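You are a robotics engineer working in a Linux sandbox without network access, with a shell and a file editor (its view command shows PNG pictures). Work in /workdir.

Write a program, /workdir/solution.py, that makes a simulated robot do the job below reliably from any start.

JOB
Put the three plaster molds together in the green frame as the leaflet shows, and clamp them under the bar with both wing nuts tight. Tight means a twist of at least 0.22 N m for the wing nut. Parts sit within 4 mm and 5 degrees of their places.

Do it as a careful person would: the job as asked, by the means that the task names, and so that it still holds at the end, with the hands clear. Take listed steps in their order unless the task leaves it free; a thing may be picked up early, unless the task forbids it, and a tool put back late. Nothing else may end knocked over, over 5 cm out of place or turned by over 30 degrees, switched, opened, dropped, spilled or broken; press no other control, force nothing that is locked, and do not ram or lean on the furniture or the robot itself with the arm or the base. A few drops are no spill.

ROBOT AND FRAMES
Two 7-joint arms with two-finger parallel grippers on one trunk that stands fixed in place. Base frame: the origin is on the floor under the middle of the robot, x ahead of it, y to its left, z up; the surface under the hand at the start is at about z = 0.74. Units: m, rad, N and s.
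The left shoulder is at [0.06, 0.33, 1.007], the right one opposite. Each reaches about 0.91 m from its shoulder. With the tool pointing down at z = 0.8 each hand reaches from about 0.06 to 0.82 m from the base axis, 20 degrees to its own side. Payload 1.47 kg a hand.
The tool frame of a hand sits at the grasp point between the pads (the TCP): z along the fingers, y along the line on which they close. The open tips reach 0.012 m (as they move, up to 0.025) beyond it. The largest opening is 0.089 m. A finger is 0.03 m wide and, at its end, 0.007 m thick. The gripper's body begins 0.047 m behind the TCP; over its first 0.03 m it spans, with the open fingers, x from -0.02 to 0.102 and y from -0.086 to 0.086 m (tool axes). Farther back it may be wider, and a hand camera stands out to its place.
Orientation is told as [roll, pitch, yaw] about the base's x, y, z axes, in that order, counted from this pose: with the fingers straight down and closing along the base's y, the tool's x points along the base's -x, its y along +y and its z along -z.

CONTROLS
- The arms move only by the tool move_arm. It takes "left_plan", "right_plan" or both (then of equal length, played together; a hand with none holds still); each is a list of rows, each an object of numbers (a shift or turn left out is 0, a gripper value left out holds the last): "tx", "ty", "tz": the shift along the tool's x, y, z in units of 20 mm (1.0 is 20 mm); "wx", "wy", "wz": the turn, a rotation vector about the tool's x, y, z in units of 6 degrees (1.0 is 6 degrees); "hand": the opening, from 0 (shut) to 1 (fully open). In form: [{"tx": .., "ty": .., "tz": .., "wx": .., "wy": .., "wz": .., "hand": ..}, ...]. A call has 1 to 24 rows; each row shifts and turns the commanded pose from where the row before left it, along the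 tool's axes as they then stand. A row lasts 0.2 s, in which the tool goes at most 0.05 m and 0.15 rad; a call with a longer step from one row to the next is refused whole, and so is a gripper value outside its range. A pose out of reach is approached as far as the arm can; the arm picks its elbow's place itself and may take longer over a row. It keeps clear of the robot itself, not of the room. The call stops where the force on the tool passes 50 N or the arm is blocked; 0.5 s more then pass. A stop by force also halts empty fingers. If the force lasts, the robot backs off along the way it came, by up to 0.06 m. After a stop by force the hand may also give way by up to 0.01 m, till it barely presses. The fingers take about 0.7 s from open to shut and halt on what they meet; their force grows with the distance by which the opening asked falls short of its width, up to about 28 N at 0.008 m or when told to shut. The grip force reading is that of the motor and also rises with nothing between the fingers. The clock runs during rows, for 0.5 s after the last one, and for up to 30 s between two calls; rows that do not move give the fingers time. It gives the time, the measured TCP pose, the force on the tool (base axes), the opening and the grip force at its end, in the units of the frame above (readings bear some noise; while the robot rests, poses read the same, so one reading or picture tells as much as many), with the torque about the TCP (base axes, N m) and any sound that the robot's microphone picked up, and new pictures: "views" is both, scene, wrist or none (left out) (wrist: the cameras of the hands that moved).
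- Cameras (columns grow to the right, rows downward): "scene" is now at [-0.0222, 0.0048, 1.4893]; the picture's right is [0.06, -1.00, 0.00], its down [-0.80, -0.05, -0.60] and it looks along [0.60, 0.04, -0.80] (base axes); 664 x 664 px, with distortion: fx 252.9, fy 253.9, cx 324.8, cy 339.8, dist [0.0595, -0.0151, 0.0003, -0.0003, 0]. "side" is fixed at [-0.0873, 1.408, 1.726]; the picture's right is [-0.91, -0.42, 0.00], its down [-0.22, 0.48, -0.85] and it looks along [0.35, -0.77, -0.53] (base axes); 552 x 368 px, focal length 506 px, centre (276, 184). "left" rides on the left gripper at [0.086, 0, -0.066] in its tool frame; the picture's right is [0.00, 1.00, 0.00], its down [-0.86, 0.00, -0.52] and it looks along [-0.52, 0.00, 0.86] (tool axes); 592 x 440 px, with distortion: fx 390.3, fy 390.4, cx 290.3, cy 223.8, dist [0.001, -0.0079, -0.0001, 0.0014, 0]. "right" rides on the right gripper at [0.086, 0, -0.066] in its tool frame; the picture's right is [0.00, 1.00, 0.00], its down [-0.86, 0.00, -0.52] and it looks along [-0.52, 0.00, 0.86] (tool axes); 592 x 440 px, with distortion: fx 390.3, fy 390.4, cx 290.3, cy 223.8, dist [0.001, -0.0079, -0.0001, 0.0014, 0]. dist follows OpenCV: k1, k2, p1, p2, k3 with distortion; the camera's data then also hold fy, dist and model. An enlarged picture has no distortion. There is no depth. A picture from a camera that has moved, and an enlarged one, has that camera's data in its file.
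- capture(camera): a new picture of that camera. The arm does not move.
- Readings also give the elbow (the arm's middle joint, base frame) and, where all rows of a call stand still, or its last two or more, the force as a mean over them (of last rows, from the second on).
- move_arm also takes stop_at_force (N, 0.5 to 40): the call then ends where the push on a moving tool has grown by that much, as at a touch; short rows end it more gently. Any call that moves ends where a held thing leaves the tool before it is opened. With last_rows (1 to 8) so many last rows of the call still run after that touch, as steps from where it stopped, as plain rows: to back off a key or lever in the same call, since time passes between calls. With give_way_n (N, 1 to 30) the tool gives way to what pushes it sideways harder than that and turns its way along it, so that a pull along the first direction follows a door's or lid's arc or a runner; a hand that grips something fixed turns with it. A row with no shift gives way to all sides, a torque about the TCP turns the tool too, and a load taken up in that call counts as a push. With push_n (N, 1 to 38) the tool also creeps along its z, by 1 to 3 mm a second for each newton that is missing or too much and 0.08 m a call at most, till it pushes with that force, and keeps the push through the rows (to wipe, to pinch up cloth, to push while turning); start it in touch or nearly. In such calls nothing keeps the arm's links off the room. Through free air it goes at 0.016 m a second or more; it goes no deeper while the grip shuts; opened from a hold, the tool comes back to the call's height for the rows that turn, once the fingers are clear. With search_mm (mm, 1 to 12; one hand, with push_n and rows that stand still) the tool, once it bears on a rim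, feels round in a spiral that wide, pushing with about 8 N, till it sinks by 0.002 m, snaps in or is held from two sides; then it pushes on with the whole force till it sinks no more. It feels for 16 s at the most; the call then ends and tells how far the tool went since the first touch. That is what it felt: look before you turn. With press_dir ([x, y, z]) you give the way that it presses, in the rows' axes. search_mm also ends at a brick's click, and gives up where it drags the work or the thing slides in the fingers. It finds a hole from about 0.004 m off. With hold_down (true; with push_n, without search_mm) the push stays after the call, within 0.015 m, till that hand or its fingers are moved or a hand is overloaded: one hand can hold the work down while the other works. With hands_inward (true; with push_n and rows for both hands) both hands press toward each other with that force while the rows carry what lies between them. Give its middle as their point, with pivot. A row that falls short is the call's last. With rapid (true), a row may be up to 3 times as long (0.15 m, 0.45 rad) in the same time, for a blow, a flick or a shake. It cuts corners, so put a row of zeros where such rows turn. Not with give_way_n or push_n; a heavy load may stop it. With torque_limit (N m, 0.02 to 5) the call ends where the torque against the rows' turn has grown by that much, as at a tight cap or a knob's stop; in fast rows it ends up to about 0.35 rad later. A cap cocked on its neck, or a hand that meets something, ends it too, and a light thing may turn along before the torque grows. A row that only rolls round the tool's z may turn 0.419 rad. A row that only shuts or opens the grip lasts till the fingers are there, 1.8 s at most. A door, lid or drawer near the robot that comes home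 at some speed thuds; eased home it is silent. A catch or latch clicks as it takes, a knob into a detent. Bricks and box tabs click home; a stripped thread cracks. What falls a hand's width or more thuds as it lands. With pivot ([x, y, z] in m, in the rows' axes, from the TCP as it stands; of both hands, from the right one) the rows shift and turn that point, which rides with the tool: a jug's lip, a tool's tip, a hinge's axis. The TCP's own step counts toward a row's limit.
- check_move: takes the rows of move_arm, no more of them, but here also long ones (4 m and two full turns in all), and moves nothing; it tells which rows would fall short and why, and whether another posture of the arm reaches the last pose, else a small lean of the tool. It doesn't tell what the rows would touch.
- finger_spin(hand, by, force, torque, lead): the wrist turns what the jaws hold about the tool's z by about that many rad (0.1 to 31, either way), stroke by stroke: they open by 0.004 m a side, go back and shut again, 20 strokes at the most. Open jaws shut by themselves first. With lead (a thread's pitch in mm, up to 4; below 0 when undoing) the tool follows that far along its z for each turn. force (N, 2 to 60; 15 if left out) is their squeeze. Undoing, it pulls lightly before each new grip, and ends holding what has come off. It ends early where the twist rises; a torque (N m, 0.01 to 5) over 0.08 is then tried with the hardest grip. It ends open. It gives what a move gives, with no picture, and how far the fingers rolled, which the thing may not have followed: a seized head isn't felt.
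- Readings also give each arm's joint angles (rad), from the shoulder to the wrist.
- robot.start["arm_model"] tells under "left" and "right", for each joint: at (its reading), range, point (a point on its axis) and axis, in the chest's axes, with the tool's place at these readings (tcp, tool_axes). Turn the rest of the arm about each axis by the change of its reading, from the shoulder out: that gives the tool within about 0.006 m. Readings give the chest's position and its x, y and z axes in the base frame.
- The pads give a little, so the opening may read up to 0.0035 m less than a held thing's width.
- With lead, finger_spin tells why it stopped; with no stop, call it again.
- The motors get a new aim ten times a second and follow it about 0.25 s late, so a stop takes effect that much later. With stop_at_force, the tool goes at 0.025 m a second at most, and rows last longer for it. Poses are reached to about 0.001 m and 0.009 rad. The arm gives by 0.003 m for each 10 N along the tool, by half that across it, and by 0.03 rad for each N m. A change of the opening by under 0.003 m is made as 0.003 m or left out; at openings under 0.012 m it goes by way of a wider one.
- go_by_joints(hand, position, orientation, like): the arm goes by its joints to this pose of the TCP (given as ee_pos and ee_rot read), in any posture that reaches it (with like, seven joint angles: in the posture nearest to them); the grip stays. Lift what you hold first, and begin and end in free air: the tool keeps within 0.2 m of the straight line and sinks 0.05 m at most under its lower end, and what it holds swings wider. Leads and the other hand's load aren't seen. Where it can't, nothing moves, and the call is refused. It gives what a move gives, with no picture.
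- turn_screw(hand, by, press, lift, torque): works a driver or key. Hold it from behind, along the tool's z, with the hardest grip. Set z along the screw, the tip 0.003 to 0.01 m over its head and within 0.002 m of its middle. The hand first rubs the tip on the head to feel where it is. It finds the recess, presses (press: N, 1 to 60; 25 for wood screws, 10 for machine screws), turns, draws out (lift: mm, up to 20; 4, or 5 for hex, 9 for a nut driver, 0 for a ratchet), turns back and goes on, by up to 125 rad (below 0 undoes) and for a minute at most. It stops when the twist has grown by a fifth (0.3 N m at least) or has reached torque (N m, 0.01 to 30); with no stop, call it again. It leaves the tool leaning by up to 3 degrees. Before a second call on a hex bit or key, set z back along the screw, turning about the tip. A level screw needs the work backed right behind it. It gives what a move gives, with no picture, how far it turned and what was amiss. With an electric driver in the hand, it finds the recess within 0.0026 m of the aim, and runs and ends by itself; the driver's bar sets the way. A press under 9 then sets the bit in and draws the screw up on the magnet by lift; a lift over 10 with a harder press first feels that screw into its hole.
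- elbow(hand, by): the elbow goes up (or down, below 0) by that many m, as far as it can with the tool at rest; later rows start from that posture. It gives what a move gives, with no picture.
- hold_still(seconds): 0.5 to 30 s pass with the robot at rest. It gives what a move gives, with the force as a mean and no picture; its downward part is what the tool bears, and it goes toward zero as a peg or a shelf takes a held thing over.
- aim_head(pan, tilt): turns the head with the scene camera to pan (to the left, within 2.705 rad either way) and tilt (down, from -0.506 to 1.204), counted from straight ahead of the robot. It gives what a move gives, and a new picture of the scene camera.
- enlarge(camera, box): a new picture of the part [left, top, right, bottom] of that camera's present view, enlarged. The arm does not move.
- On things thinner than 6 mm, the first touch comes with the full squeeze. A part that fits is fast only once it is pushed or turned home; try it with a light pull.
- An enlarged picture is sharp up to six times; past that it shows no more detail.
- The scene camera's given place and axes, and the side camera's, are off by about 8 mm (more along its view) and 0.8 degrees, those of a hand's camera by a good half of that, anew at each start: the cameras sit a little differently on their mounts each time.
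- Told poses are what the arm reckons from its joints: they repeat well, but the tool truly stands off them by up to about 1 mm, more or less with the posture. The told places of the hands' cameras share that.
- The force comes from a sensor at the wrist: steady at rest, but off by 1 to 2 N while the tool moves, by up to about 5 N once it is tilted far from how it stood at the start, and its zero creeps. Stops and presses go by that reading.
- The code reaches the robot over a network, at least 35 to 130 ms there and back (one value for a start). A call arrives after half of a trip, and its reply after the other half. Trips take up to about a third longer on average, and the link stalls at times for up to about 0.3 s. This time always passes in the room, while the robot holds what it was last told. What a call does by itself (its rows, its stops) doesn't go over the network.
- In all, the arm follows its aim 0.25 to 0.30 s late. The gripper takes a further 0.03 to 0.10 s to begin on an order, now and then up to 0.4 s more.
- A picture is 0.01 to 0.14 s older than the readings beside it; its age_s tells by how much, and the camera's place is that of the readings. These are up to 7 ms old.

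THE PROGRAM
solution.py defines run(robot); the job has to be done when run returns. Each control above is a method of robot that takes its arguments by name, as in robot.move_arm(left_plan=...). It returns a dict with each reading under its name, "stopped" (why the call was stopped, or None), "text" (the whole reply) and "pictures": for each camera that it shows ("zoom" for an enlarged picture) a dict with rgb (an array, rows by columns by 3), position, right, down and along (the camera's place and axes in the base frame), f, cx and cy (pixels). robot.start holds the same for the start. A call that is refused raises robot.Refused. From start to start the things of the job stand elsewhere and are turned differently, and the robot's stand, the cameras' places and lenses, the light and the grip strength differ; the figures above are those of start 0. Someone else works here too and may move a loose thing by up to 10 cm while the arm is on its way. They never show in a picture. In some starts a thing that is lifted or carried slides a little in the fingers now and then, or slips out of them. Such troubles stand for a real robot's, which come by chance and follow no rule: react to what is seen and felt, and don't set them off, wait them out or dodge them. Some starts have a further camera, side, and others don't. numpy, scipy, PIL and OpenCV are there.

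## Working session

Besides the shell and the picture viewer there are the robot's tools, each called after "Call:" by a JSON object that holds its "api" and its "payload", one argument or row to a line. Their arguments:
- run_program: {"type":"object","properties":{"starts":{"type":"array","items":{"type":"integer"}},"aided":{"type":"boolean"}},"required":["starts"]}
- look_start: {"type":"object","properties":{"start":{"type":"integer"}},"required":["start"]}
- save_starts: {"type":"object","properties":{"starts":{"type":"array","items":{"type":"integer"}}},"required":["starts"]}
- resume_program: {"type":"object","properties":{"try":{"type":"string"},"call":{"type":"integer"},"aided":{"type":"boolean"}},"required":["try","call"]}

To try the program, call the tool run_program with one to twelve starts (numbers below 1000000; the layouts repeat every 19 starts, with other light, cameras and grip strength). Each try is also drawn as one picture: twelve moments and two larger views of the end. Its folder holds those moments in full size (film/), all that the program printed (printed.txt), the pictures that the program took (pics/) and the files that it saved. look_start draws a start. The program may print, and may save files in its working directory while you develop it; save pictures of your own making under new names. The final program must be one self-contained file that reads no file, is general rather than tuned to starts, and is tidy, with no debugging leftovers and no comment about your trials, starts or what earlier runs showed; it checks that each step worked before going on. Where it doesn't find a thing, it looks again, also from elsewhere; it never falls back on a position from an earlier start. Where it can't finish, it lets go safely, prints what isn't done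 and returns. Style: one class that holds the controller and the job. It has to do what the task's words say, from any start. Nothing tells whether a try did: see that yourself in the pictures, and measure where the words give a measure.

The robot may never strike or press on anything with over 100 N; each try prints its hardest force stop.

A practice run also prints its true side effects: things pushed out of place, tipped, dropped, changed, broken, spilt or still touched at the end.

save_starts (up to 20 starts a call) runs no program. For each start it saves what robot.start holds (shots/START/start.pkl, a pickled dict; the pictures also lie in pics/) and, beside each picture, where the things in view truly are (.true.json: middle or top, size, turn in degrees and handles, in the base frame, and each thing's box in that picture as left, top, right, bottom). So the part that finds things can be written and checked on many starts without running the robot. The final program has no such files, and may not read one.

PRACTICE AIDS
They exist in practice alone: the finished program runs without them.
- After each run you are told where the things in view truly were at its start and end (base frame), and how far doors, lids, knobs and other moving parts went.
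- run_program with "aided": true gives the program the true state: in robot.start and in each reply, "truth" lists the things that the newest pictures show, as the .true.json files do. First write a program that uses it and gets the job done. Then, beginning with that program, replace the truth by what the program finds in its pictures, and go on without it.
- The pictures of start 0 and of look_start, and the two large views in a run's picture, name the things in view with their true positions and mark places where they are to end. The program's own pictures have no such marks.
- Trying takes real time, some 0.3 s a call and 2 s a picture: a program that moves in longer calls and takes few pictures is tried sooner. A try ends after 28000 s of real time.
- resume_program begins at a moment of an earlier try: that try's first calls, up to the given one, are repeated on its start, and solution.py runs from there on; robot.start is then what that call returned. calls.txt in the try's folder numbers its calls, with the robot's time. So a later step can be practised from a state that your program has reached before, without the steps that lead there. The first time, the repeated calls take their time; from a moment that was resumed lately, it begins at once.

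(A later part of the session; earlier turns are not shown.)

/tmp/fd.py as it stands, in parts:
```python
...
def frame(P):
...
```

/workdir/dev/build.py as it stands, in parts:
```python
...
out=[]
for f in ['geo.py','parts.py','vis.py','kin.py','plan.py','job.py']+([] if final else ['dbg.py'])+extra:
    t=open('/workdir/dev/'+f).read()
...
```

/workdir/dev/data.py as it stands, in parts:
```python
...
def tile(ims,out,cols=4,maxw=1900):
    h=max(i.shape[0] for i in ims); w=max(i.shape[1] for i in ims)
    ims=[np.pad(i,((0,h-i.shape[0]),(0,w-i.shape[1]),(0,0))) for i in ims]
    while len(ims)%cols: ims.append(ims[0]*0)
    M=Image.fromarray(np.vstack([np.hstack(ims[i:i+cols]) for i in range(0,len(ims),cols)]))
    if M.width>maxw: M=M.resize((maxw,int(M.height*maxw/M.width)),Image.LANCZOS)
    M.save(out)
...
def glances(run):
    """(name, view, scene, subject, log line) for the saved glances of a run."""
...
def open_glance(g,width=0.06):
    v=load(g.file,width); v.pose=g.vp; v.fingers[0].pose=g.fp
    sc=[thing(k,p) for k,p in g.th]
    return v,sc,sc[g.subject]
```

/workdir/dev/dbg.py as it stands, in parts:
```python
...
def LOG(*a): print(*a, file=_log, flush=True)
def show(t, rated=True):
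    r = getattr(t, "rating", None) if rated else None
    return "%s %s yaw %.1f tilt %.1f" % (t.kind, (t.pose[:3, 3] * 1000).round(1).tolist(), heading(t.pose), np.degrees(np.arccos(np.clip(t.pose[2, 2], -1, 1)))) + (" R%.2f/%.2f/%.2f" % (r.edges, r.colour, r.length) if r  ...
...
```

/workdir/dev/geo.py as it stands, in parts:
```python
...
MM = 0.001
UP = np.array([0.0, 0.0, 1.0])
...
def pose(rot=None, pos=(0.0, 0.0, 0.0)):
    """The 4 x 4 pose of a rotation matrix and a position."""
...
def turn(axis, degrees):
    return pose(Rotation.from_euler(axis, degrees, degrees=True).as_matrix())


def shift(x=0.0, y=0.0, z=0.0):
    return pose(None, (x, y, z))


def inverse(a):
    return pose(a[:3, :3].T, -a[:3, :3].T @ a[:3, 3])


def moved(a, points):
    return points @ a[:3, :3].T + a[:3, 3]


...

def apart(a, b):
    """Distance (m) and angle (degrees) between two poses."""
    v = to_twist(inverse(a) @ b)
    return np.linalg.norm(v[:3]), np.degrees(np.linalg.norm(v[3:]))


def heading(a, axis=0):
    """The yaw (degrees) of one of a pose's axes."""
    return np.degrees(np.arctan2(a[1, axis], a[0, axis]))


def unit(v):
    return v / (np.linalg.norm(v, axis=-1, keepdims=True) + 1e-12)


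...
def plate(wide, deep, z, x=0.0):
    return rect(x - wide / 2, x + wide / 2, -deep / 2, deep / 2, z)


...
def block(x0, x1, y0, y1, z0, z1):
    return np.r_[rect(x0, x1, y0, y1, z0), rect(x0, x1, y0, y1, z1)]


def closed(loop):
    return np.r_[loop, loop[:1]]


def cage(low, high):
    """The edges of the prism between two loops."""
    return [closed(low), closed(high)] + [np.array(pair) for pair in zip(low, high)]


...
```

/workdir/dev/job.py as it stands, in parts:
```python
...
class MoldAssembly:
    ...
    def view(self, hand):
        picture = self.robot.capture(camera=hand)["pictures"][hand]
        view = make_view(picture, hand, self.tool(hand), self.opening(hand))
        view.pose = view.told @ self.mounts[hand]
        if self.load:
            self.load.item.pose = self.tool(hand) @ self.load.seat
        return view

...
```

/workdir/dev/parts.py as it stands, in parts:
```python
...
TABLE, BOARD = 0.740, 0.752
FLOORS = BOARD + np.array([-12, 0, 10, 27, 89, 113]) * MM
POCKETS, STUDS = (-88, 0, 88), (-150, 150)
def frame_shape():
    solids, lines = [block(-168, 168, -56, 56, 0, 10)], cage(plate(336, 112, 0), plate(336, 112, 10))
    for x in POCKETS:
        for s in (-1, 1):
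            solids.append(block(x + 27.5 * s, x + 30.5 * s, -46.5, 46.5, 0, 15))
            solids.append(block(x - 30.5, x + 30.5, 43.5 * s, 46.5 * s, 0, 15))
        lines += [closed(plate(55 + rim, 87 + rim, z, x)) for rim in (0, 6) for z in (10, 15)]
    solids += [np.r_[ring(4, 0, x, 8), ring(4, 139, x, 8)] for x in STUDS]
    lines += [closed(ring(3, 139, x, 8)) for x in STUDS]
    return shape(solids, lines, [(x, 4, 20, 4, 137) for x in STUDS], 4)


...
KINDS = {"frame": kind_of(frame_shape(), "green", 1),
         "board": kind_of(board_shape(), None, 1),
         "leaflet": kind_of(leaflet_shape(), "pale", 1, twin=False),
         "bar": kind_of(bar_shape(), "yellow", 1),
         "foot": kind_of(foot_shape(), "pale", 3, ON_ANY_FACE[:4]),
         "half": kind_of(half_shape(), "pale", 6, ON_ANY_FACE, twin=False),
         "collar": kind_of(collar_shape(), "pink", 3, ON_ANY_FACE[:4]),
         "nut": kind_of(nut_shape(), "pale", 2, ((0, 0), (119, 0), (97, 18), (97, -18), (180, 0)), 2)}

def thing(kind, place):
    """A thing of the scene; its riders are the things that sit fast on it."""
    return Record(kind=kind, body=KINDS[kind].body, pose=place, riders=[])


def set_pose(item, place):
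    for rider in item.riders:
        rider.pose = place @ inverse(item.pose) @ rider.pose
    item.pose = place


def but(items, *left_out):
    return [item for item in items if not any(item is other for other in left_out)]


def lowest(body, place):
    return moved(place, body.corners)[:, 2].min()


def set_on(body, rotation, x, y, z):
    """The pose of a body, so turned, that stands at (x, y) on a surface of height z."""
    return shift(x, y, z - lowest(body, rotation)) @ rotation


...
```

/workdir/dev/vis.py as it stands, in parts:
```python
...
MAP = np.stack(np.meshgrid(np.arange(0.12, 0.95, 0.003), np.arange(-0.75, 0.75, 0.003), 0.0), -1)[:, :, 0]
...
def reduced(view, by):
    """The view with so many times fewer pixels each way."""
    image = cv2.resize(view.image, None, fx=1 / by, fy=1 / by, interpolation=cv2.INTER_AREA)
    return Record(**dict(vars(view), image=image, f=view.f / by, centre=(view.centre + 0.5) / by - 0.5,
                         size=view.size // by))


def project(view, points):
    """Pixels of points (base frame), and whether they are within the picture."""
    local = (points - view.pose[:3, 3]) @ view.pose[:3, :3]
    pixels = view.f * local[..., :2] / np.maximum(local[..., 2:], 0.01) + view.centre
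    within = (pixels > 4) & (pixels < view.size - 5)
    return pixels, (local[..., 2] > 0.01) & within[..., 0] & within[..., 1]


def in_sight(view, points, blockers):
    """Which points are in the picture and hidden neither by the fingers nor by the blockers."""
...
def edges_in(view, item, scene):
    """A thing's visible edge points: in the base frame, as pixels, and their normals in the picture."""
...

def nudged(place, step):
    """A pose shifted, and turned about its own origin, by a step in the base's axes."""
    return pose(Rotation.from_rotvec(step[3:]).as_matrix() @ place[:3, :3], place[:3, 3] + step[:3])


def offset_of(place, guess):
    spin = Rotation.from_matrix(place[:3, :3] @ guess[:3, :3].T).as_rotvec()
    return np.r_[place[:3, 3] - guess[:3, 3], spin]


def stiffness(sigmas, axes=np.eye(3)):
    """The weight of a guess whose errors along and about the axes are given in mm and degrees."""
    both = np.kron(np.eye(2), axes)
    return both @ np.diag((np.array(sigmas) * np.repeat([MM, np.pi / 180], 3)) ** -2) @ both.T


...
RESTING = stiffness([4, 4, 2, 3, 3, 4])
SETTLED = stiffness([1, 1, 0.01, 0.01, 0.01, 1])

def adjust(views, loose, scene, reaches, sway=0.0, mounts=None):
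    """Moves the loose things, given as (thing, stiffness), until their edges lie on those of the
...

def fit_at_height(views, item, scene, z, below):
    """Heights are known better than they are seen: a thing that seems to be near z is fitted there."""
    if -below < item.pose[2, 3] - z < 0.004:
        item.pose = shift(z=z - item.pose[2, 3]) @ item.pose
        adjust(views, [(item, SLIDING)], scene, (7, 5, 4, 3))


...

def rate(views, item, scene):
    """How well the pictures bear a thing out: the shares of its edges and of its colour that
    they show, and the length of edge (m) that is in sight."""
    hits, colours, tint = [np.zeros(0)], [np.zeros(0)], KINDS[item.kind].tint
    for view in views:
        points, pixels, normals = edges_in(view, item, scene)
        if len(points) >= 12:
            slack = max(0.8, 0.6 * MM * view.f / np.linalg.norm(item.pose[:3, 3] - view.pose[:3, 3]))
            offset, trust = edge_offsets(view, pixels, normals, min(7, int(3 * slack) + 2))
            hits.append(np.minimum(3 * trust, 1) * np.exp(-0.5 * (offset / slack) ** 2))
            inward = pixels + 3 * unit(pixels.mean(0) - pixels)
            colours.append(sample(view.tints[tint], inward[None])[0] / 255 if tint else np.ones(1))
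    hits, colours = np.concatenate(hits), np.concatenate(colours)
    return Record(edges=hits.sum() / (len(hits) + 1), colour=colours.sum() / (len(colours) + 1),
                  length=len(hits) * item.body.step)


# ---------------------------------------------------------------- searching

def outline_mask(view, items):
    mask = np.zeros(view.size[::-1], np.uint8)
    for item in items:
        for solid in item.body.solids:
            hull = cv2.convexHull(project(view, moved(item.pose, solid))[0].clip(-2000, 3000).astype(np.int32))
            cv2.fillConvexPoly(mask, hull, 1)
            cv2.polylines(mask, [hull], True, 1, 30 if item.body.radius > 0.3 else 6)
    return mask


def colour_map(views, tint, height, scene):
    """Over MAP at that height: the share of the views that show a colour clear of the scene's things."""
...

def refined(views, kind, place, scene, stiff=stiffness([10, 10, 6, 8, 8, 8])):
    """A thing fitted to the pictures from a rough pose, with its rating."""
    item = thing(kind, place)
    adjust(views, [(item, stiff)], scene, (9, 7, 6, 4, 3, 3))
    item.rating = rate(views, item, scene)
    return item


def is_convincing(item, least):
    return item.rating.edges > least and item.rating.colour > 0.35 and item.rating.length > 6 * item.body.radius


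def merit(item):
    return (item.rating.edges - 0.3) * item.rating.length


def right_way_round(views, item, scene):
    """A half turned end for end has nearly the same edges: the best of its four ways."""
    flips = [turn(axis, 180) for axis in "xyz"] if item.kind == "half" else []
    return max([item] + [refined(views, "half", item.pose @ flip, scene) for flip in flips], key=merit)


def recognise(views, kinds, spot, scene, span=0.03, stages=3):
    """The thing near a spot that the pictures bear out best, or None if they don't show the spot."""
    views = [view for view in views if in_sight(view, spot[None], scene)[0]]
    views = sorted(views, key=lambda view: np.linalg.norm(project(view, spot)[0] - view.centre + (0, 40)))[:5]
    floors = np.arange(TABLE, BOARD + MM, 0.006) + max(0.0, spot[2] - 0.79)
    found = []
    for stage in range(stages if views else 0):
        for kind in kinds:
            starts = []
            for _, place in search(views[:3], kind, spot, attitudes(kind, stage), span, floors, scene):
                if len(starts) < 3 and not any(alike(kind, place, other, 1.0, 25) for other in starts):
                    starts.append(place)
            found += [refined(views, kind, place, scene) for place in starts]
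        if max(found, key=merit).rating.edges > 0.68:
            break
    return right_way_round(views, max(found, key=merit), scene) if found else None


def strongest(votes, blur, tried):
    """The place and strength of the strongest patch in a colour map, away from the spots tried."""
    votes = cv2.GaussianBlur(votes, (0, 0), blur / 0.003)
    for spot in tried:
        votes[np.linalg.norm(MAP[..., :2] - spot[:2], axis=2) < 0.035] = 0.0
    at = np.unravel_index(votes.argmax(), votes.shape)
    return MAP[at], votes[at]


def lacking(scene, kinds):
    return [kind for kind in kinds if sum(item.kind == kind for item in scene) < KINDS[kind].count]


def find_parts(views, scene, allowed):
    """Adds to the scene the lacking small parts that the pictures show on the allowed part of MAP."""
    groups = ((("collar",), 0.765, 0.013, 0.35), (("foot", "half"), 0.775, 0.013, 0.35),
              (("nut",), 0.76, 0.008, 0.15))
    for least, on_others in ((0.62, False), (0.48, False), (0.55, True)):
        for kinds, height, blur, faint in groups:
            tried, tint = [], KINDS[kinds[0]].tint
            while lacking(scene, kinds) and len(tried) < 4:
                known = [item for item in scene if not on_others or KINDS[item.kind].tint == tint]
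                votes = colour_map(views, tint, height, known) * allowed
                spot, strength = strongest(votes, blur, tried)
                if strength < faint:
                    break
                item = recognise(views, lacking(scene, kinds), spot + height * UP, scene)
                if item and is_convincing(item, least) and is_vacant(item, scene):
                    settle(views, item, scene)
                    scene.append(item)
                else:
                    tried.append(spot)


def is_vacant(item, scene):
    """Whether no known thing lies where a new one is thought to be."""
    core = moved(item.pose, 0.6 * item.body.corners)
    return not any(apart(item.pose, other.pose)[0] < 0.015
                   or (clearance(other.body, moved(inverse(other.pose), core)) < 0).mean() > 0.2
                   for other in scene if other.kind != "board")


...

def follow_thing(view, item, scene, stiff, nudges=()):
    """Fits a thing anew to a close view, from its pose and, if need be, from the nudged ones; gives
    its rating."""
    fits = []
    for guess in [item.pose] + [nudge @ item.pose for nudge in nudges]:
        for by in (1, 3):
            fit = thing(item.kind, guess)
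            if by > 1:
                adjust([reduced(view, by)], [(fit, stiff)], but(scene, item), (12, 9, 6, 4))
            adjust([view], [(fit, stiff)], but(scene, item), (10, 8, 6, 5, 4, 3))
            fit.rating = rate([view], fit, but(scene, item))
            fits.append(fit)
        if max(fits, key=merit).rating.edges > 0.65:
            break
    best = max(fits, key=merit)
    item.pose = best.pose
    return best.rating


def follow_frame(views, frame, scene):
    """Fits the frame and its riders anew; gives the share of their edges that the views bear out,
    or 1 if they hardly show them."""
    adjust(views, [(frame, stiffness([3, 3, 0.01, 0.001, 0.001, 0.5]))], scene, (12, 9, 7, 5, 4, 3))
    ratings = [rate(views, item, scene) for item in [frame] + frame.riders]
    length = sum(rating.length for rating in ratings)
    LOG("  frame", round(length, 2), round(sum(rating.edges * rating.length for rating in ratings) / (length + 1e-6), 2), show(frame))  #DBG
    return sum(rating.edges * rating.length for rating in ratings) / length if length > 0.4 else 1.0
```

```bash
cd /workdir/dev; cat > /tmp/ed1.py <<'EOF'
import re
def sub(f, a, b, n=1):
    t=open(f).read(); assert t.count(a)>=1, (f,a); assert n!=1 or t.count(a)==1, (f,a,t.count(a)); open(f,'w').write(t.replace(a,b))
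def cut(f, a, b, new):
    """replace from the start of a up to (not including) b"""
    t=open(f).read(); i=t.index(a); j=t.index(b,i+1) if b else len(t); open(f,'w').write(t[:i]+new+t[j:])
EOF
cat > /tmp/e.py <<'EOF'
exec(open('/tmp/ed1.py').read())
# geo: nudged / offset_of move here
cut('vis.py','def nudged(','def stiffness(','')
sub('geo.py','def apart(a, b):','''def nudged(place, step):
    """A pose shifted, and turned about its own origin, by a step in the base's axes."""
    return pose(Rotation.from_rotvec(step[3:]).as_matrix() @ place[:3, :3], place[:3, 3] + step[:3])


def offset_of(place, guess):
    spin = Rotation.from_matrix(place[:3, :3] @ guess[:3, :3].T).as_rotvec()
    return np.r_[place[:3, 3] - guess[:3, 3], spin]


def apart(a, b):''')
# parts
sub('parts.py','''    solids, lines = [block(-168, 168, -56, 56, 0, 10)], cage(plate(336, 112, 0), plate(336, 112, 10))''',
'''    low, high = plate(334.6, 110.4, 0.8), plate(334.8, 110.8, 10)
    solids, lines = [np.r_[low - (0, 0, 0.8), high]], cage(low, high)''')
sub('parts.py','closed(plate(55 + rim, 87 + rim, z, x)) for rim in (0, 6) for z in (10, 15)]','closed(plate(*size, z, x)) for size in ((55, 86.5), (61, 93)) for z in (10, 15)]')
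sub('parts.py','solids.append(block(x - 30.5, x + 30.5, 43.5 * s, 46.5 * s, 0, 15))','solids.append(block(x - 30.5, x + 30.5, 43.25 * s, 46.5 * s, 0, 15))')
sub('parts.py','((0, 0), (119, 0), (97, 18), (97, -18), (180, 0)), 2)','((0, 0), (119, 0), (97.5, 11.5), (97.5, -11.5), (180, 0)), 4)')
sub('parts.py','FLOORS = BOARD + np.array([-12, 0, 10, 27, 89, 113]) * MM','FLOORS = BOARD + np.array([-12, 0, 10, 27, 89, 113, 131]) * MM')
EOF
python /tmp/e.py; cat > /tmp/c.py <<'EOF'
from data import *
b=KINDS['nut'].body
for r in KINDS['nut'].rests:
    p=set_on(b,r,0,0,0); z=np.sort(moved(p,b.corners)[:,2])[:6]*1000
    print(r[2,:3], z, p[2,3]*1000)
EOF
./py /tmp/c.py; cat /tmp/fd.py | head -40; cat /tmp/z.py | head -40
```

```text
[0. 0. 1.] [0. 0. 0. 0. 0. 0.] 12.0
[ 0.    0.87 -0.48] [0.   0.36 0.36 0.5  0.5  3.24] 7.181381551878373
[-0.2   0.97 -0.13] [0.   0.2  0.49 0.56 1.4  2.08] 7.895065802800824
[ 0.2   0.97 -0.13] [0.   0.2  0.49 0.56 1.4  2.08] 7.895065802800826
[ 0.  0. -1.] [0.  0.  0.  0.  0.3 0.3] 11.1
from data import *
def frame(P):
    g=Record(**P)
    solids, lines = [block(-168, 168, -56, 56, g.z0+.5, g.z1-.5)], cage(plate(2*g.L, 2*g.W, g.z0), plate(2*g.L1, 2*g.W1, g.z1))
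    for x in (-g.px,0,g.px):
        for s in (-1, 1):
            solids.append(block(x + g.ix * s, x + g.ox * s, -g.oy, g.oy, 0, g.zr))
            solids.append(block(x - g.ox, x + g.ox, g.iy * s, g.oy * s, 0, g.zr))
        lines += [closed(plate(2*a, 2*b, z, x)) for a,b in ((g.ix,g.iy),(g.ox,g.oy)) for z in (g.zf, g.zr)]
    solids += [np.r_[ring(4, 0, x, 8), ring(4, 139, x, 8)] for x in STUDS]
    lines += [closed(ring(3, g.top, x, 8)) for x in (-g.sx,g.sx)]
    return shape(solids, lines, [(x, g.r, 20, g.r, 137) for x in (-g.sx,g.sx)], 4)
D=[]
for run,y in (('015_start2',.05),('015_start3',0.0),('013_start1',-.05)):
    for n,g in list(glances('/workdir/runs/'+run).items())[:50]:
        v,sc,it=open_glance(g,0.052 if 'held' in g.line or run[:3]=='013' else 0.066)
        f=thing('frame',shift(.51 if y<0 else .46,y,BOARD)@turn('z',-90))
        if rate([v],f,sc[1:]).length<1.1: continue
        adjust([v],[(f,stiffness([2,2,2,.01,.01,.5]))],sc[1:],(7,6,5,4,3,3))
        r=rate([v],f,sc[1:])
        if r.edges>0.45: D.append((v,sc[1:],f.pose))
D=D[::2]; print(len(D), np.round([np.mean([d[2][2,3] for d in D])-BOARD,np.std([d[2][2,3] for d in D])],4))
def score(P):
    b=frame(P); tot=0;n=0; dz=[]
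    for v,sc,p in D:
        f=thing('frame',p); f.body=b; adjust([v],[(f,stiffness([2,2,2,.01,.01,.5]))],sc,(4,4))
        _,px,nr=edges_in(v,f,sc); o,t=edge_offsets(v,px,nr,5)
        tot+=np.exp(-0.5*(o/0.9)**2)[t>0.1].sum(); n+=len(o); dz.append((f.pose[2,3]-BOARD)*1000)
    return tot/n,np.median(dz)
P=dict(z0=0,z1=10,W=56,W1=56,L=168,L1=168,ix=27.5,ox=30.5,iy=43.5,oy=46.5,zr=15,zf=10,px=88,sx=150,r=4,top=139)
print(score(P))
for it in range(2):
  for k in P:
    ds=(-1,-0.5,0,0.5,1); r=[score({**P,k:P[k]+d}) for d in ds]
    P[k]+=ds[int(np.argmax([x[0] for x in r]))]; print(k,round(P[k],2),np.round([x[0] for x in r],4).tolist(),round(r[2][1],2),flush=True)
from data import *
rows=[]
for run in ('015_start2','015_start3'):
    G=glances('/workdir/runs/'+run)
    for n,g in list(G.items())[:82]:
        if 'held' in g.line: continue
        v,sc,it=open_glance(g,0.066)
        for t in sc:
            if t.kind not in('foot','half','collar','bar') or t.pose[2,2]<0.9999: continue
            if rate([v],t,sc).length<0.35: continue
            f=thing(t.kind,t.pose); adjust([v],[(f,stiffness([5,5,5,.01,.01,3]))],but(sc,t),(8,6,5,4,3,3))
            r=rate([v],f,but(sc,t))
            if r.edges<0.75: continue
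            e=t.pose[:3,3]-v.pose[:3,3]
            rows.append((run[-1],v.hand,t.kind,np.linalg.norm(e),-e[2],(f.pose-t.pose)[2,3]*1000))
pickle.dump(rows,open('/tmp/z.pkl','wb'))
for run in '23':
  for hand in ('left','right'):
    for kind in ('foot','half','collar','bar'):
        R=np.array([r[3:] for r in rows if r[:3]==(run,hand,kind)]).reshape(-1,3)
        print(run,hand,kind,[ '%d:%.1f±%.1f(%d)'%(lo*1000,np.median(R[m,2]),R[m,2].std(),m.sum()) for lo,hi in((0,.16),(.16,.19),(.19,.23),(.23,.5)) for m in [(R[:,0]>lo)&(R[:,0]<=hi)] if m.any()])
```

```bash
cd /workdir/dev; cat > /tmp/e.py <<'EOF'
exec(open('/tmp/ed1.py').read())
sub('vis.py','''SETTLED = stiffness([1, 1, 0.01, 0.01, 0.01, 1])''','''LEVEL = stiffness([4, 4, 2, 0.001, 0.001, 5])''')
cut('vis.py','def fit_at_height(','def rate(','')
cut('vis.py','# ---------------------------------------------------------------- searching','def outline_mask','''def merit(item):
    return (item.rating.edges - 0.3) * item.rating.length


def refined(views, kind, place, scene, stiff=stiffness([10, 10, 6, 8, 8, 8]), reaches=(9, 7, 6, 4, 3, 3)):
    """A thing fitted to the pictures from a rough pose, with its rating."""
    item = thing(kind, place)
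    adjust(views, [(item, stiff)], scene, reaches)
    item.rating = rate(views, item, scene)
    return item


def slid(views, place, rise):
    """A pose raised along the line of sight, so that it looks much the same."""
    sight = sum(unit(place[:3, 3] - view.pose[:3, 3]) * (project(view, place[:3, 3])[1] + 0.01) for view in views)
    return shift(*rise * sight / sight[2]) @ place


def floor_gap(body, place):
    gaps = FLOORS - lowest(body, place)
    return gaps[np.abs(gaps).argmin()]


def likeliest_rest(views, nut, scene):
    """A nut is too small to show its tilt well: it is tried on each of the rests that it is near."""
    best, least = nut.pose, rate(views, nut, scene).edges - 0.04
    for rest, spin in product(KINDS["nut"].rests, KINDS["nut"].spins):
        way = nut.pose @ inverse(rest @ spin)
        yaw = np.degrees(np.arctan2(way[1, 0] - way[0, 1], way[0, 0] + way[1, 1]))
        place = shift(*nut.pose[:3, 3]) @ turn("z", yaw) @ rest @ spin
        if apart(place, nut.pose)[1] < 40:
            place = slid(views, place, floor_gap(nut.body, place))
            fit = refined(views, "nut", place, scene, LEVEL, (12, 9, 7, 5, 4, 3))
            if fit.rating.edges > least:
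                best, least = fit.pose, fit.rating.edges
    return best


def settle(views, item, scene):
    """Levels a thing that seems nearly level, and sets it on the floor that it is near: heights are
    known better than they are seen."""
    upwards, others = item.pose[2, :3], but(scene, item)
    if item.kind == "nut":
        item.pose = likeliest_rest(views, item, others)
    elif np.abs(item.body.corners @ (upwards - np.rint(upwards))).max() < 1.7 * MM:
        item.pose = item.pose @ pose(Rotation.align_vectors([upwards], [np.rint(upwards)])[0].as_matrix())
        adjust(views, [(item, LEVEL)], others, (7, 5, 4, 3))
    if -0.0045 < floor_gap(item.body, item.pose) < 0.003:
        item.pose = slid(views, item.pose, floor_gap(item.body, item.pose))


# ---------------------------------------------------------------- searching

''')
t=open('vis.py').read()
i=t.rindex('def refined('); j=t.index('def is_convincing'); t=t[:i]+t[j:]
i=t.rindex('def merit('); j=t.index('def right_way_round'); t=t[:i]+t[j:]
open('vis.py','w').write(t)
cut('vis.py','def recognise(','    found = []','''def recognise(views, kinds, spot, floor, scene, span=0.03, stages=3):
    """The thing on a floor near a spot that the pictures bear out best, or None if they don't show the spot."""
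    views = [view for view in views if in_sight(view, spot[None], scene)[0]]
    views = sorted(views, key=lambda view: np.linalg.norm(project(view, spot)[0] - view.centre + (0, 40)))[:5]
    floors = floor + np.array([-0.012, -0.006, 0.0])
''')
cut('vis.py','def find_parts(','def is_vacant','''def find_parts(views, scene, allowed):
    """Adds to the scene the lacking small parts that the pictures show on the allowed part of MAP:
    first the plain ones, then doubtful ones, then those on other things."""
    groups = ((("collar",), 0.013, 0.013, 0.35), (("foot", "half"), 0.023, 0.013, 0.35), (("nut",), 0.008, 0.008, 0.15))
    over_frame = (np.abs(moved(inverse(scene[0].pose), MAP)[..., :2]) < (0.18, 0.07)).all(2)
    passes = [(0.62, False, BOARD, allowed), (0.48, False, BOARD, allowed), (0.55, True, BOARD, allowed)]
    passes += [(0.58, True, floor, allowed & over_frame) for floor in FLOORS[3:]]
    for (least, on_others, floor, area), (kinds, height, blur, faint) in product(passes, groups):
        tried, tint = [], KINDS[kinds[0]].tint
        while lacking(scene, kinds) and len(tried) < (4 if floor == BOARD else 2):
            known = [item for item in scene if not on_others or KINDS[item.kind].tint == tint]
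            spot, strength = strongest(colour_map(views, tint, floor + height, known) * area, blur, tried)
            if strength < faint:
                break
            item = recognise(views, lacking(scene, kinds), spot + (floor + height) * UP, floor, scene)
            if item and is_convincing(item, least) and is_vacant(item, scene):
                settle(views, item, scene)
                scene.append(item)
            else:
                tried.append(spot)


''')
cut('vis.py','def follow_thing(',None,'''def follow_thing(view, item, scene, stiff, nudges=()):
    """The best fit of a thing to a close view, from its pose and, if need be, from the nudged ones."""
    fits, others = [], but(scene, item)
    for guess in [item.pose] + [nudge @ item.pose for nudge in nudges]:
        rough = thing(item.kind, guess)
        adjust([reduced(view, 3)], [(rough, stiff)], others, (12, 9, 6, 4))
        fits += [refined([view], item.kind, place, others, stiff, (10, 8, 6, 5, 4, 3)) for place in (guess, rough.pose)]
        if max(fits, key=merit).rating.edges > 0.65:
            break
    return max(fits, key=merit)


def follow_neighbour(views, item, scene):
    """Fits a resting thing anew if the views show enough of it, and show it well."""
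    if rate(views, item, scene).length > 6 * item.body.radius:
        fit = refined(views, item.kind, item.pose, but(scene, item), stiffness([2, 2, 2, 1.5, 1.5, 3]))
        if fit.rating.edges > 0.55:
            item.pose = fit.pose
            settle(views, item, scene)


def follow_frame(views, frame, scene):
    """Fits the frame anew, first with its riders and then alone, if the views show enough of it."""
    if sum(rate(views, item, scene).length for item in [frame] + frame.riders) > 0.5:
        adjust(views, [(frame, stiffness([3, 3, 0.01, 0.001, 0.001, 0.5]))], scene, (12, 9, 7, 5, 4, 3))
    if rate(views, frame, scene).length > 0.4:
        stiff = stiffness([1, 1, 0.01, 0.001, 0.001, 0.3])
        fits = [refined(views, "frame", frame.pose @ shift(x * MM, y * MM), but(scene, frame), stiff, (5, 4, 3))
                for x, y in ((0, 0), (2.5, 0), (-2.5, 0), (0, 2.5), (0, -2.5))]
        set_pose(frame, max(fits, key=lambda fit: fit.rating.edges + 0.02 * (fit is fits[0])).pose)


def frame_share(views, frame, scene):
    """The share of the edges of the frame and its riders that the views bear out; 1 if they hardly show them."""
    ratings = [rate(views, item, scene) for item in [frame] + frame.riders]
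    length = sum(rating.length for rating in ratings)
    LOG("  frame", round(length, 2), round(sum(rating.edges * rating.length for rating in ratings) / (length + 1e-6), 2), show(frame))  #DBG
    return sum(rating.edges * rating.length for rating in ratings) / length if length > 0.5 else 1.0
''')
EOF
python /tmp/e.py; grep -n "^def " vis.py | tr '\n' ' '; grep -n "truly\|frame" /workdir/runs/015_start2/printed.txt | head; ls /workdir/runs/015_start2 | grep -v "^g" | head -20
```

```text
9:def finger_tip(width): 14:def fingers_shape(width): 23:def tints_of(image): 39:def make_view(picture, hand=None, tool=None, width=0.0): 54:def reduced(view, by): 61:def project(view, points): 69:def in_sight(view, points, blockers): 83:def edges_in(view, item, scene): 95:def sample(image, pixels): 100:def edge_offsets(view, pixels, normals, reach): 126:def stiffness(sigmas, axes=np.eye(3)): 138:def adjust(views, loose, scene, reaches, sway=0.0, mounts=None): 178:def rate(views, item, scene): 195:def merit(item): 199:def refined(views, kind, place, scene, stiff=stiffness([10, 10, 6, 8, 8, 8]), reaches=(9, 7, 6, 4, 3, 3)): 207:def slid(views, place, rise): 213:def floor_gap(body, place): 218:def likeliest_rest(views, nut, scene): 233:def settle(views, item, scene): 248:def outline_mask(view, items): 258:def colour_map(views, tint, height, scene): 269:def edge_fields(view, middle, scale, half): 283:def search(views, kind, spot, rotations, span, floors, scene): 307:def attitudes(kind, stage): 319:def alike(kind, a, b, distance, degrees): 324:def is_convincing(item, least): 328:def right_way_round(views, item, scene): 334:def recognise(views, kinds, spot, floor, scene, span=0.03, stages=3): 352:def strongest(votes, blur, tried): 361:def lacking(scene, kinds): 365:def find_parts(views, scene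, allowed): 387:def is_vacant(item, scene): 395:def find_large(views, kind, spot, yaws, span, scene, floor=BOARD): 406:def patch_of(views, tint, scene): 415:def find_by_colour(views, kind, scene): 425:def find_setting(views, overview, mounts): 442:def find_rag(views): 452:def on_table(board): 457:def follow_thing(view, item, scene, stiff, nudges=()): 469:def follow_neighbour(views, item, scene): 478:def follow_frame(views, frame, scene): 489:def frame_share(views, frame, scene): calls.txt
film
film.png
log.txt
pics
printed.txt
solution.py
```

```bash
cd /workdir/dev; cat > /tmp/c.py <<'EOF'
from data import *
rng=np.random.default_rng(0)
for run,fp in (('015_start2',(.46,.05)),('015_start3',(.46,0.0))):
    G=glances('/workdir/runs/'+run); res={}; fr=[]; t0=time.time(); cnt=0
    for n,g in list(G.items())[:110]:
        if 'held' in g.line: continue
        v,sc,it=open_glance(g,0.066); frame=sc[0]
        loc=moved(inverse(frame.pose),it.pose[:3,3])
        if abs(loc[0])>0.17 or abs(loc[1])>0.06: continue
        frame.riders=[t for t in sc if t.kind in('foot','half','collar','bar') and (np.abs(moved(inverse(frame.pose),t.pose[:3,3])[:2])<(0.12,0.03)).all()]
        set_pose(frame,shift(*rng.normal(0,0.001,2))@frame.pose)
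        for t in frame.riders: t.pose=nudged(t.pose,rng.normal(0,1,6)*(0.0006,0.0006,0,0,0,0.01))
        cnt+=1
        follow_frame([v],frame,sc); fr.append(np.r_[frame.pose[:2,3]*1000,heading(frame.pose)])
        f=follow_thing(v,it,sc,RESTING); it.pose=f.pose; settle([v],it,sc)
        for t in but(frame.riders,it):
            if apart(t.pose,it.pose)[0]<0.1:
                p=t.pose; follow_neighbour([v],t,sc)
                if p is t.pose: continue
            else: continue
            o=inverse(frame.pose)@t.pose
            res.setdefault((t.kind,round(o[0,3]/0.088),round(o[1,3]/0.021)),[]).append(np.r_[o[:3,3]*1000,(heading(o)+90)%180-90,np.degrees(np.arccos(min(1,abs(o[2,2]))))])
        o=inverse(frame.pose)@it.pose
        res.setdefault((it.kind,round(o[0,3]/0.088),round(o[1,3]/0.021)),[]).append(np.r_[o[:3,3]*1000,(heading(o)+90)%180-90,np.degrees(np.arccos(min(1,abs(o[2,2]))))])
        print(n,it.kind,'%.2f share %.2f'%(f.rating.edges,frame_share([v],frame,sc)),end='; ')
    fr=np.array(fr); print('\nframe',fr.mean(0),fr.std(0),np.abs(fr-fr.mean(0)).max(0),(time.time()-t0)/cnt)
    for k,r in sorted(res.items()): r=np.array(r); print(k,len(r),r.mean(0).round(1),r.std(0).round(1),np.abs(r-np.median(r,0)).max(0).round(1))
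EOF
./py /tmp/c.py
```

```text
g003 foot 0.95 share 0.65; g007 foot 0.94 share 0.75; g028 foot 0.92 share 0.65; g032 half 0.82 share 0.69; g036 half 0.89 share 0.71; g047 half 0.82 share 0.69; g049 half 0.80 share 0.70; g052 half 0.84 share 0.74; g056 half 0.84 share 0.70; g060 half 0.83 share 0.69; g069 half 0.86 share 0.66; g072 collar 0.98 share 0.62; g075 collar 0.93 share 0.53; g078 collar 0.95 share 0.69; g081 bar 0.99 share 0.74; 
frame [460.75  50.23 -90.1 ] [0.76 0.65 0.38] [1.77 1.29 1.18] 0.5404235680898031
('bar', 0, 0) 1 [  0.3  -0.  122.    0.9   0. ] [0. 0. 0. 0. 0.] [0. 0. 0. 0. 0.]
('collar', -1, 0) 1 [-89.2  -0.2 101.   -0.1   0. ] [0. 0. 0. 0. 0.] [0. 0. 0. 0. 0.]
('collar', 0, 0) 2 [  0.9   0.7 101.    0.6   0. ] [0.  1.  0.  0.2 0. ] [0.  1.  0.  0.2 0. ]
('collar', 1, 0) 2 [ 88.6   1.6 101.   -0.4   0. ] [1.  0.5 0.  0.1 0. ] [1.  0.5 0.  0.1 0. ]
('foot', -1, 0) 4 [-87.9  -0.   21.    0.2   0. ] [0.3 0.3 0.  0.2 0. ] [0.5 0.4 0.  0.3 0. ]
('foot', 0, 0) 4 [ 0.9 -0.1 21.   0.1  0. ] [0.3 0.9 0.  0.5 0. ] [0.5 1.4 0.  1.  0. ]
('foot', 1, 0) 5 [88.9 -0.  21.  -0.5  0. ] [0.5 0.5 0.  0.5 0. ] [0.9 0.8 0.  1.1 0. ]
('half', -1, -1) 1 [-88.8 -22.2  60.   -0.2   0. ] [0. 0. 0. 0. 0.] [0. 0. 0. 0. 0.]
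('half', -1, 1) 2 [-88.5  20.4  60.   -0.3   0. ] [0. 0. 0. 0. 0.] [0. 0. 0. 0. 0.]
('half', 0, -1) 4 [  0.6 -21.9  60.    0.7   0. ] [1.4 0.5 0.  0.2 0. ] [1.7 0.8 0.  0.4 0. ]
('half', 0, 1) 9 [ 0.7 20.4 60.  -0.1  0. ] [1.2 0.5 0.  1.4 0. ] [2.2 0.9 0.  2.6 0. ]
('half', 1, -1) 1 [ 86.7 -21.7  60.   -1.    0. ] [0. 0. 0. 0. 0.] [0. 0. 0. 0. 0.]
('half', 1, 1) 5 [88.8 20.4 60.   0.4  0. ] [1.2 0.6 0.  0.3 0. ] [2.3 1.2 0.  0.6 0. ]
g003 foot 0.95 share 0.68; g007 foot 0.91 share 0.70; g010 foot 0.94 share 0.81; g011 foot 0.92 share 0.67; g013 foot 0.95 share 0.73; g016 half 0.80 share 0.66; g021 half 0.82 share 0.69; g024 half 0.82 share 0.73; g040 half 0.83 share 0.72; g044 half 0.82 share 0.70; g051 half 0.83 share 0.67; g054 collar 0.98 share 0.59; g057 collar 0.98 share 0.57; g058 half 0.84 share 0.58; g061 half 0.86 share 0.68; g064 collar 0.97 share 0.70; g069 bar 0.98 share 0.70; 
frame [460.27  -0.57 -90.09] [0.79 0.76 0.36] [1.55 1.64 0.68] 0.6185138085309196
('bar', 0, 0) 1 [ -0.6  -0.5 122.    0.4   0. ] [0. 0. 0. 0. 0.] [0. 0. 0. 0. 0.]
('collar', -1, 0) 1 [-88.8   0.1 101.   -1.1   0. ] [0. 0. 0. 0. 0.] [0. 0. 0. 0. 0.]
('collar', 0, 0) 3 [  0.1   1.7 101.    0.    0. ] [1.  0.2 0.  0.5 0. ] [2.  0.4 0.  0.6 0. ]
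('collar', 1, 0) 2 [ 86.5   0.8 101.   -0.3   0. ] [0.1 0.1 0.  0.1 0. ] [0.1 0.1 0.  0.1 0. ]
('foot', -1, 0) 5 [-87.6  -0.3  22.1   0.3   1.5] [0.7 1.9 1.4 0.4 1.8] [1.2 3.8 2.9 0.7 3.8]
('foot', 0, 0) 7 [ 0.6  0.5 21.  -0.4  0. ] [0.4 0.9 0.  0.3 0. ] [1.1 2.  0.  0.6 0. ]
('foot', 1, 0) 3 [88.9  1.1 21.  -0.   0. ] [0.8 1.  0.  0.1 0. ] [1.3 2.  0.  0.2 0. ]
('half', -1, -1) 3 [-88.6 -20.8  60.    0.    0. ] [0.2 1.4 0.  0.3 0. ] [0.5 1.9 0.  0.4 0. ]
('half', -1, 1) 7 [-88.9  22.   60.   -0.2   0. ] [0.5 1.3 0.  0.5 0. ] [1.3 2.2 0.  1.1 0. ]
('half', 0, -1) 4 [ -0.1 -19.6  60.    1.9   0. ] [0.9 0.7 0.  0.1 0. ] [1.4 1.3 0.  0.3 0. ]
('half', 0, 1) 5 [-0.4 22.9 60.   1.1  0. ] [1.1 0.8 0.  0.2 0. ] [1.4 1.6 0.  0.5 0. ]
('half', 1, -1) 1 [ 86.8 -21.1  60.   -0.2   0. ] [0. 0. 0. 0. 0.] [0. 0. 0. 0. 0.]
('half', 1, 1) 4 [89.  21.5 60.  -0.3  0. ] [0.9 1.2 0.  0.4 0. ] [1.9 1.9 0.  0.5 0. ]
```

```bash
cd /workdir/dev; cat > /tmp/c.py <<'EOF'
from data import *
rng=np.random.default_rng(0)
for run,fp in (('015_start2',(.46,.05)),('015_start3',(.46,0.0))):
    G=glances('/workdir/runs/'+run); fr=[]
    for n,g in list(G.items())[:82]:
        v,sc,it=open_glance(g,0.052 if 'held' in g.line else 0.066); frame=sc[0]
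        loc=moved(inverse(frame.pose),it.pose[:3,3])
        d=np.linalg.norm((np.abs(loc[:2])-(0.168,0.056)).clip(0))
        T=shift(*fp,BOARD)@turn('z',-90)
        frame.pose=T; frame.riders=[]
        r=rate([v],frame,sc)
        if r.length<0.4: continue
        pts=edges_in(v,frame,sc)[0]; c=moved(inverse(T),pts).mean(0)
        follow_frame([v],frame,sc); o=inverse(T)@frame.pose
        e=(moved(o,c)-c)[:2]*1000
        print(n,v.hand[0],it.kind,'H'*('held' in g.line),'d%.2f l%.2f e%.2f'%(d,r.length,rate([v],frame,sc).edges),e.round(1),'%.2f'%heading(o),end=' | ' )
        fr.append(1)
        if len(fr)%2==0: print()
    print('\n')
EOF
./py /tmp/c.py
```

```text
g002 l foot H d0.00 l1.68 e0.73 [0.3 0.7] -0.00 | g003 l foot  d0.00 l2.98 e0.58 [0.1 0.8] -0.01 | 
g005 l foot H d0.00 l1.54 e0.70 [0.  0.4] -0.15 | g006 l foot H d0.00 l1.05 e0.75 [0.5 1.1] 0.02 | 
g007 l foot  d0.00 l1.88 e0.65 [-0.   0.4] -0.07 | g009 l foot H d0.00 l1.39 e0.61 [0.5 0.7] 0.04 | 
g012 l foot  d0.15 l0.59 e0.74 [0.8 1.1] 0.07 | g013 l foot H d0.00 l1.88 e0.60 [1.  0.1] 0.00 | 
g016 l foot  d0.15 l0.88 e0.42 [-10.4  -0.1] -0.26 | g017 l foot H d0.00 l1.08 e0.62 [-0.2  0.7] 0.20 | 
g018 l foot H d0.00 l1.05 e0.61 [-0.3  0.1] 0.66 | g019 l foot H d0.00 l1.04 e0.67 [-0.   0.5] 0.22 | 
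g020 l foot H d0.00 l1.04 e0.61 [-0.3  0.5] 0.18 | g021 l foot H d0.00 l1.08 e0.64 [-0.2  0.8] 0.26 | 
g022 l foot H d0.00 l1.04 e0.67 [-0.1  0.8] 0.28 | g024 l foot  d0.15 l0.50 e0.61 [0.1 0.2] 0.01 | 
g026 l foot H d0.00 l1.53 e0.70 [ 1.  -0.8] 0.02 | g027 l foot H d0.00 l1.06 e0.80 [ 0.8 -0.4] -0.07 | 
g028 l foot  d0.00 l1.92 e0.63 [ 1.  -0.3] 0.11 | g029 r half  d0.06 l1.31 e0.48 [4.3 0.9] 0.10 | 
g030 r half H d0.00 l1.46 e0.85 [-0.1  0.7] 0.12 | g031 r half H d0.00 l1.44 e0.86 [-0.2  0.5] 0.13 | 
g032 r half  d0.00 l2.23 e0.68 [-0.2  0.8] 0.07 | g033 l half  d0.07 l1.00 e0.71 [0.4 0.2] 0.23 | 
g034 l half  d0.07 l1.06 e0.66 [0.5 0.4] 0.20 | g035 l half H d0.00 l1.04 e0.79 [0.1 0.6] 0.08 | 
g036 l half  d0.00 l1.58 e0.72 [0.3 1. ] 0.06 | g037 l half  d0.14 l0.55 e0.65 [-0.1  0.2] 0.05 | 
g038 l half H d0.00 l1.10 e0.79 [-0.3  0.6] 0.11 | g039 l half H d0.00 l1.10 e0.82 [-0.5  0.7] 0.09 | 
g040 l half H d0.00 l1.13 e0.82 [-0.3  0.7] 0.08 | g041 l half H d0.00 l1.13 e0.82 [-0.4  1. ] 0.10 | 
g042 l half H d0.00 l1.12 e0.82 [-0.3  0.9] 0.10 | g043 l half H d0.00 l1.13 e0.82 [-0.3  0.6] 0.09 | 
g044 l half H d0.00 l1.12 e0.83 [-0.3  0.8] 0.09 | g046 l half  d0.08 l1.16 e0.65 [0.4 0.4] 0.17 | 
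g047 r half  d0.00 l2.21 e0.65 [-0.2  0.8] 0.10 | g048 r half H d0.00 l1.43 e0.86 [-0.1  0.5] 0.11 | 
g049 r half  d0.00 l2.13 e0.67 [-0.1  1. ] 0.09 | g050 l half  d0.08 l1.24 e0.62 [0.3 0.1] 0.04 | 
g051 l half H d0.00 l1.08 e0.80 [-0.2  0.7] 0.12 | g052 l half  d0.00 l1.66 e0.72 [-0.3  0.8] 0.08 | 
g054 l half H d0.00 l1.49 e0.63 [-0.   1.5] -0.10 | g055 l half H d0.00 l1.04 e0.71 [-0.2 -3.1] -0.14 | 
g056 l half  d0.00 l1.44 e0.64 [-0.  -3.4] -0.11 | g057 l half  d0.07 l0.71 e0.72 [-0.   0.7] -0.20 | 
g058 l half H d0.00 l1.31 e0.67 [-0.4  1.2] 0.31 | g059 l half H d0.00 l0.94 e0.77 [0.  1.2] 0.23 | 
g060 l half  d0.00 l1.16 e0.66 [-0.2  0.7] 0.24 | g061 l half  d0.14 l0.52 e0.67 [2.  9.8] -0.41 | 
g062 l half H d0.00 l0.71 e0.60 [0.2 0.4] 0.02 | g063 l half H d0.00 l0.55 e0.41 [ 3.6 -0.1] 0.32 | 
g065 l half  d0.08 l1.22 e0.62 [-0.1  0.8] 0.24 | g066 l half  d0.08 l1.26 e0.61 [-0.2  0.9] 0.23 | 
g067 l half H d0.00 l0.72 e0.62 [0.3 0.5] -0.01 | g068 l half H d0.00 l0.56 e0.69 [0.1 0.5] 0.32 | 
g069 l half  d0.00 l0.73 e0.66 [0.2 0.2] 0.38 | g071 r collar H d0.00 l1.40 e0.64 [0.2 0.6] 0.00 | 
g072 r collar  d0.00 l1.76 e0.60 [0.4 0.2] 0.08 | g074 r collar H d0.00 l1.38 e0.76 [-0.  -0.6] 0.06 | 
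g075 r collar  d0.00 l0.97 e0.74 [ 0.2 -0.5] -0.08 | g077 r collar H d0.00 l1.23 e0.80 [ 0.1 -0.3] 0.06 | 
g078 r collar  d0.00 l1.10 e0.72 [-0.  -0.4] 0.02 | g079 r bar  d0.07 l0.90 e0.75 [-0.7  0.9] -0.02 | 


g002 l foot H d0.00 l1.59 e0.79 [0.9 1.8] -0.02 | g003 l foot  d0.00 l2.93 e0.54 [-0.4  1.7] -0.06 | 
g005 l foot H d0.00 l1.15 e0.74 [1.1 2. ] -0.33 | g006 l foot H d0.00 l0.92 e0.55 [ 0.8 -1.1] -0.08 | 
g007 l foot  d0.00 l1.66 e0.60 [1.  1.6] 0.00 | g009 l foot H d0.00 l1.12 e0.74 [1.4 1. ] -0.17 | 
g010 l foot  d0.00 l1.38 e0.79 [0.9 1.6] -0.12 | g011 l foot  d0.00 l1.83 e0.68 [0.7 1.6] -0.15 | 
g012 l foot H d0.00 l1.05 e0.70 [1.1 0.9] 0.02 | g013 l foot  d0.00 l1.80 e0.68 [1.  1.5] -0.09 | 
g014 r half  d0.05 l1.34 e0.58 [ 2.2 -1.1] -0.12 | g015 r half H d0.00 l1.16 e0.81 [0.  0.3] -0.03 | 
g016 r half  d0.00 l1.85 e0.77 [0.2 0.5] -0.12 | g017 l half  d0.07 l0.68 e0.82 [0.9 1.5] -0.16 | 
g018 l half H d0.00 l1.24 e0.77 [0.6 1.8] -0.06 | g019 l half H d0.00 l1.20 e0.78 [0.7 1.8] -0.02 | 
g020 l half H d0.00 l1.24 e0.77 [0.6 1.6] -0.05 | g021 l half  d0.00 l1.78 e0.70 [0.9 1.8] -0.06 | 
g022 r half  d0.12 l0.58 e0.68 [0.5 0.5] -0.22 | g023 r half H d0.00 l1.26 e0.86 [-0.4  0.4] -0.04 | 
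g024 r half  d0.00 l1.93 e0.68 [-0.1 -0.8] -0.02 | g025 l half  d0.08 l1.14 e0.67 [1. 1.] -0.25 | 
g026 l half H d0.00 l0.92 e0.72 [1.1 1.2] -0.26 | g027 l half H d0.00 l0.58 e0.87 [1.  1.7] -0.06 | 
g028 l half H d0.00 l0.59 e0.85 [0.8 1.2] -0.30 | g029 l half H d0.00 l0.59 e0.50 [-1.7  0.5] 0.22 | 
g030 l half H d0.00 l0.60 e0.53 [-0.6  0.6] 0.15 | g031 l half H d0.00 l0.60 e0.88 [1.  1.3] -0.26 | 
g032 l half H d0.00 l0.60 e0.83 [1.  1.2] -0.32 | g036 l half H d0.00 l1.05 e0.64 [ 1.3 -1.8] 0.31 | 
g037 l half H d0.00 l0.91 e0.74 [ 0.8 -1. ] -0.09 | g038 l half H d0.00 l0.95 e0.60 [ 1.1 -1.7] 0.05 | 
g039 l half H d0.00 l0.96 e0.61 [ 0.9 -1.9] 0.05 | g040 l half  d0.00 l1.28 e0.55 [ 1.2 -2.9] -0.15 | 
g042 r half H d0.00 l0.91 e0.64 [0.4 0.3] -0.27 | g043 r half H d0.00 l0.81 e0.63 [0.2 1. ] -0.04 | 
g044 r half  d0.00 l0.92 e0.59 [ 0.3 -1.9] -0.04 | g045 r half  d0.17 l1.79 e0.78 [-2.7 -1. ] -0.18 | 
g046 r half H d0.09 l0.72 e0.66 [-1.4  0.2] 0.06 | g047 r half  d0.09 l0.86 e0.69 [-1.1  0.7] 0.02 | 
g048 r half  d0.09 l0.74 e0.76 [-0.7  0.7] 0.03 | g049 r half H d0.00 l1.62 e0.66 [-1.  -0.1] -0.05 | 
g050 r half H d0.00 l1.02 e0.69 [-1.1  0.3] -0.33 | g051 r half  d0.00 l1.60 e0.72 [-1.1 -0.3] -0.10 | 
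g053 r collar H d0.00 l1.41 e0.70 [ 0.6 -0.6] 0.01 | g054 r collar  d0.00 l1.75 e0.64 [0.4 0.1] -0.03 | 
g056 r collar H d0.00 l1.48 e0.65 [0.1 0.3] 0.04 | g057 r collar  d0.00 l2.14 e0.65 [0.9 0.1] -0.13 | 
g058 l half  d0.00 l1.56 e0.71 [0.9 2.1] -0.07 | g059 l half H d0.00 l1.55 e0.70 [0.9 1.7] -0.07 | 
g060 l half H d0.00 l0.98 e0.82 [0.6 1.9] -0.09 | g061 l half  d0.00 l1.53 e0.73 [0.8 1.8] -0.07 | 
g063 r collar H d0.00 l1.41 e0.68 [-1.3 -0.1] -0.23 | g064 r collar  d0.00 l1.75 e0.66 [-1.2  0.1] -0.20 | 
g065 l bar  d0.06 l0.85 e0.68 [1.5 1.4] -0.17 | g072 l nut  d0.11 l0.54 e0.55 [2.3 3.4] 0.55 | 
g076 l nut  d0.10 l0.76 e0.54 [1.3 2.5] 0.02 | g078 l nut  d0.10 l1.56 e0.64 [1.4 2.3] 0.20 | 
g081 r nut  d0.09 l0.99 e0.68 [-0.2  0.6] 0.00 | g082 r nut  d0.09 l0.94 e0.65 [-0.5  0.2] -0.07 | 
```

```bash
cd /workdir/dev; cat > /tmp/c.py <<'EOF'
from data import *
ims=[]
for run,fp,n,off in (('015_start2',(.46,.05),'g055',(0,0.8)),('015_start3',(.46,0.0),'g040',(1,1.6))):
    G=glances('/workdir/runs/'+run); g=G[n]
    v,sc,it=open_glance(g,0.052 if 'held' in g.line else 0.066); frame=sc[0]
    T=shift(*fp,BOARD)@turn('z',-90)@shift(off[0]*MM,off[1]*MM)
    frame.pose=T; frame.riders=[]
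    print([round(rate([v],thing('frame',T@shift(0,y*MM)),sc[1:]).edges,2) for y in np.arange(-5,3,0.5)])
    def ov():
        im=cv2.resize(np.clip(v.image,0,255).astype(np.uint8),None,fx=1.6,fy=1.6,interpolation=cv2.INTER_CUBIC)
        for u in (edges_in(v,frame,sc)[1]+0.5)*1.6-0.5: cv2.circle(im,(int(u[0]*16),int(u[1]*16)),20,(255,0,0),-1,cv2.LINE_AA,4)
        return im
    ims.append(ov()); follow_frame([v],frame,sc); ims.append(ov())
tile(ims,'/tmp/m2.png',2)
EOF
./py /tmp/c.py
```

```text
[np.float64(0.55), np.float64(0.6), np.float64(0.66), np.float64(0.63), np.float64(0.67), np.float64(0.75), np.float64(0.61), np.float64(0.52), np.float64(0.59), np.float64(0.62), np.float64(0.63), np.float64(0.74), np.float64(0.65), np.float64(0.49), np.float64(0.49), np.float64(0.54)]
[np.float64(0.49), np.float64(0.53), np.float64(0.49), np.float64(0.42), np.float64(0.48), np.float64(0.55), np.float64(0.5), np.float64(0.46), np.float64(0.5), np.float64(0.52), np.float64(0.53), np.float64(0.59), np.float64(0.53), np.float64(0.41), np.float64(0.38), np.float64(0.43)]
```

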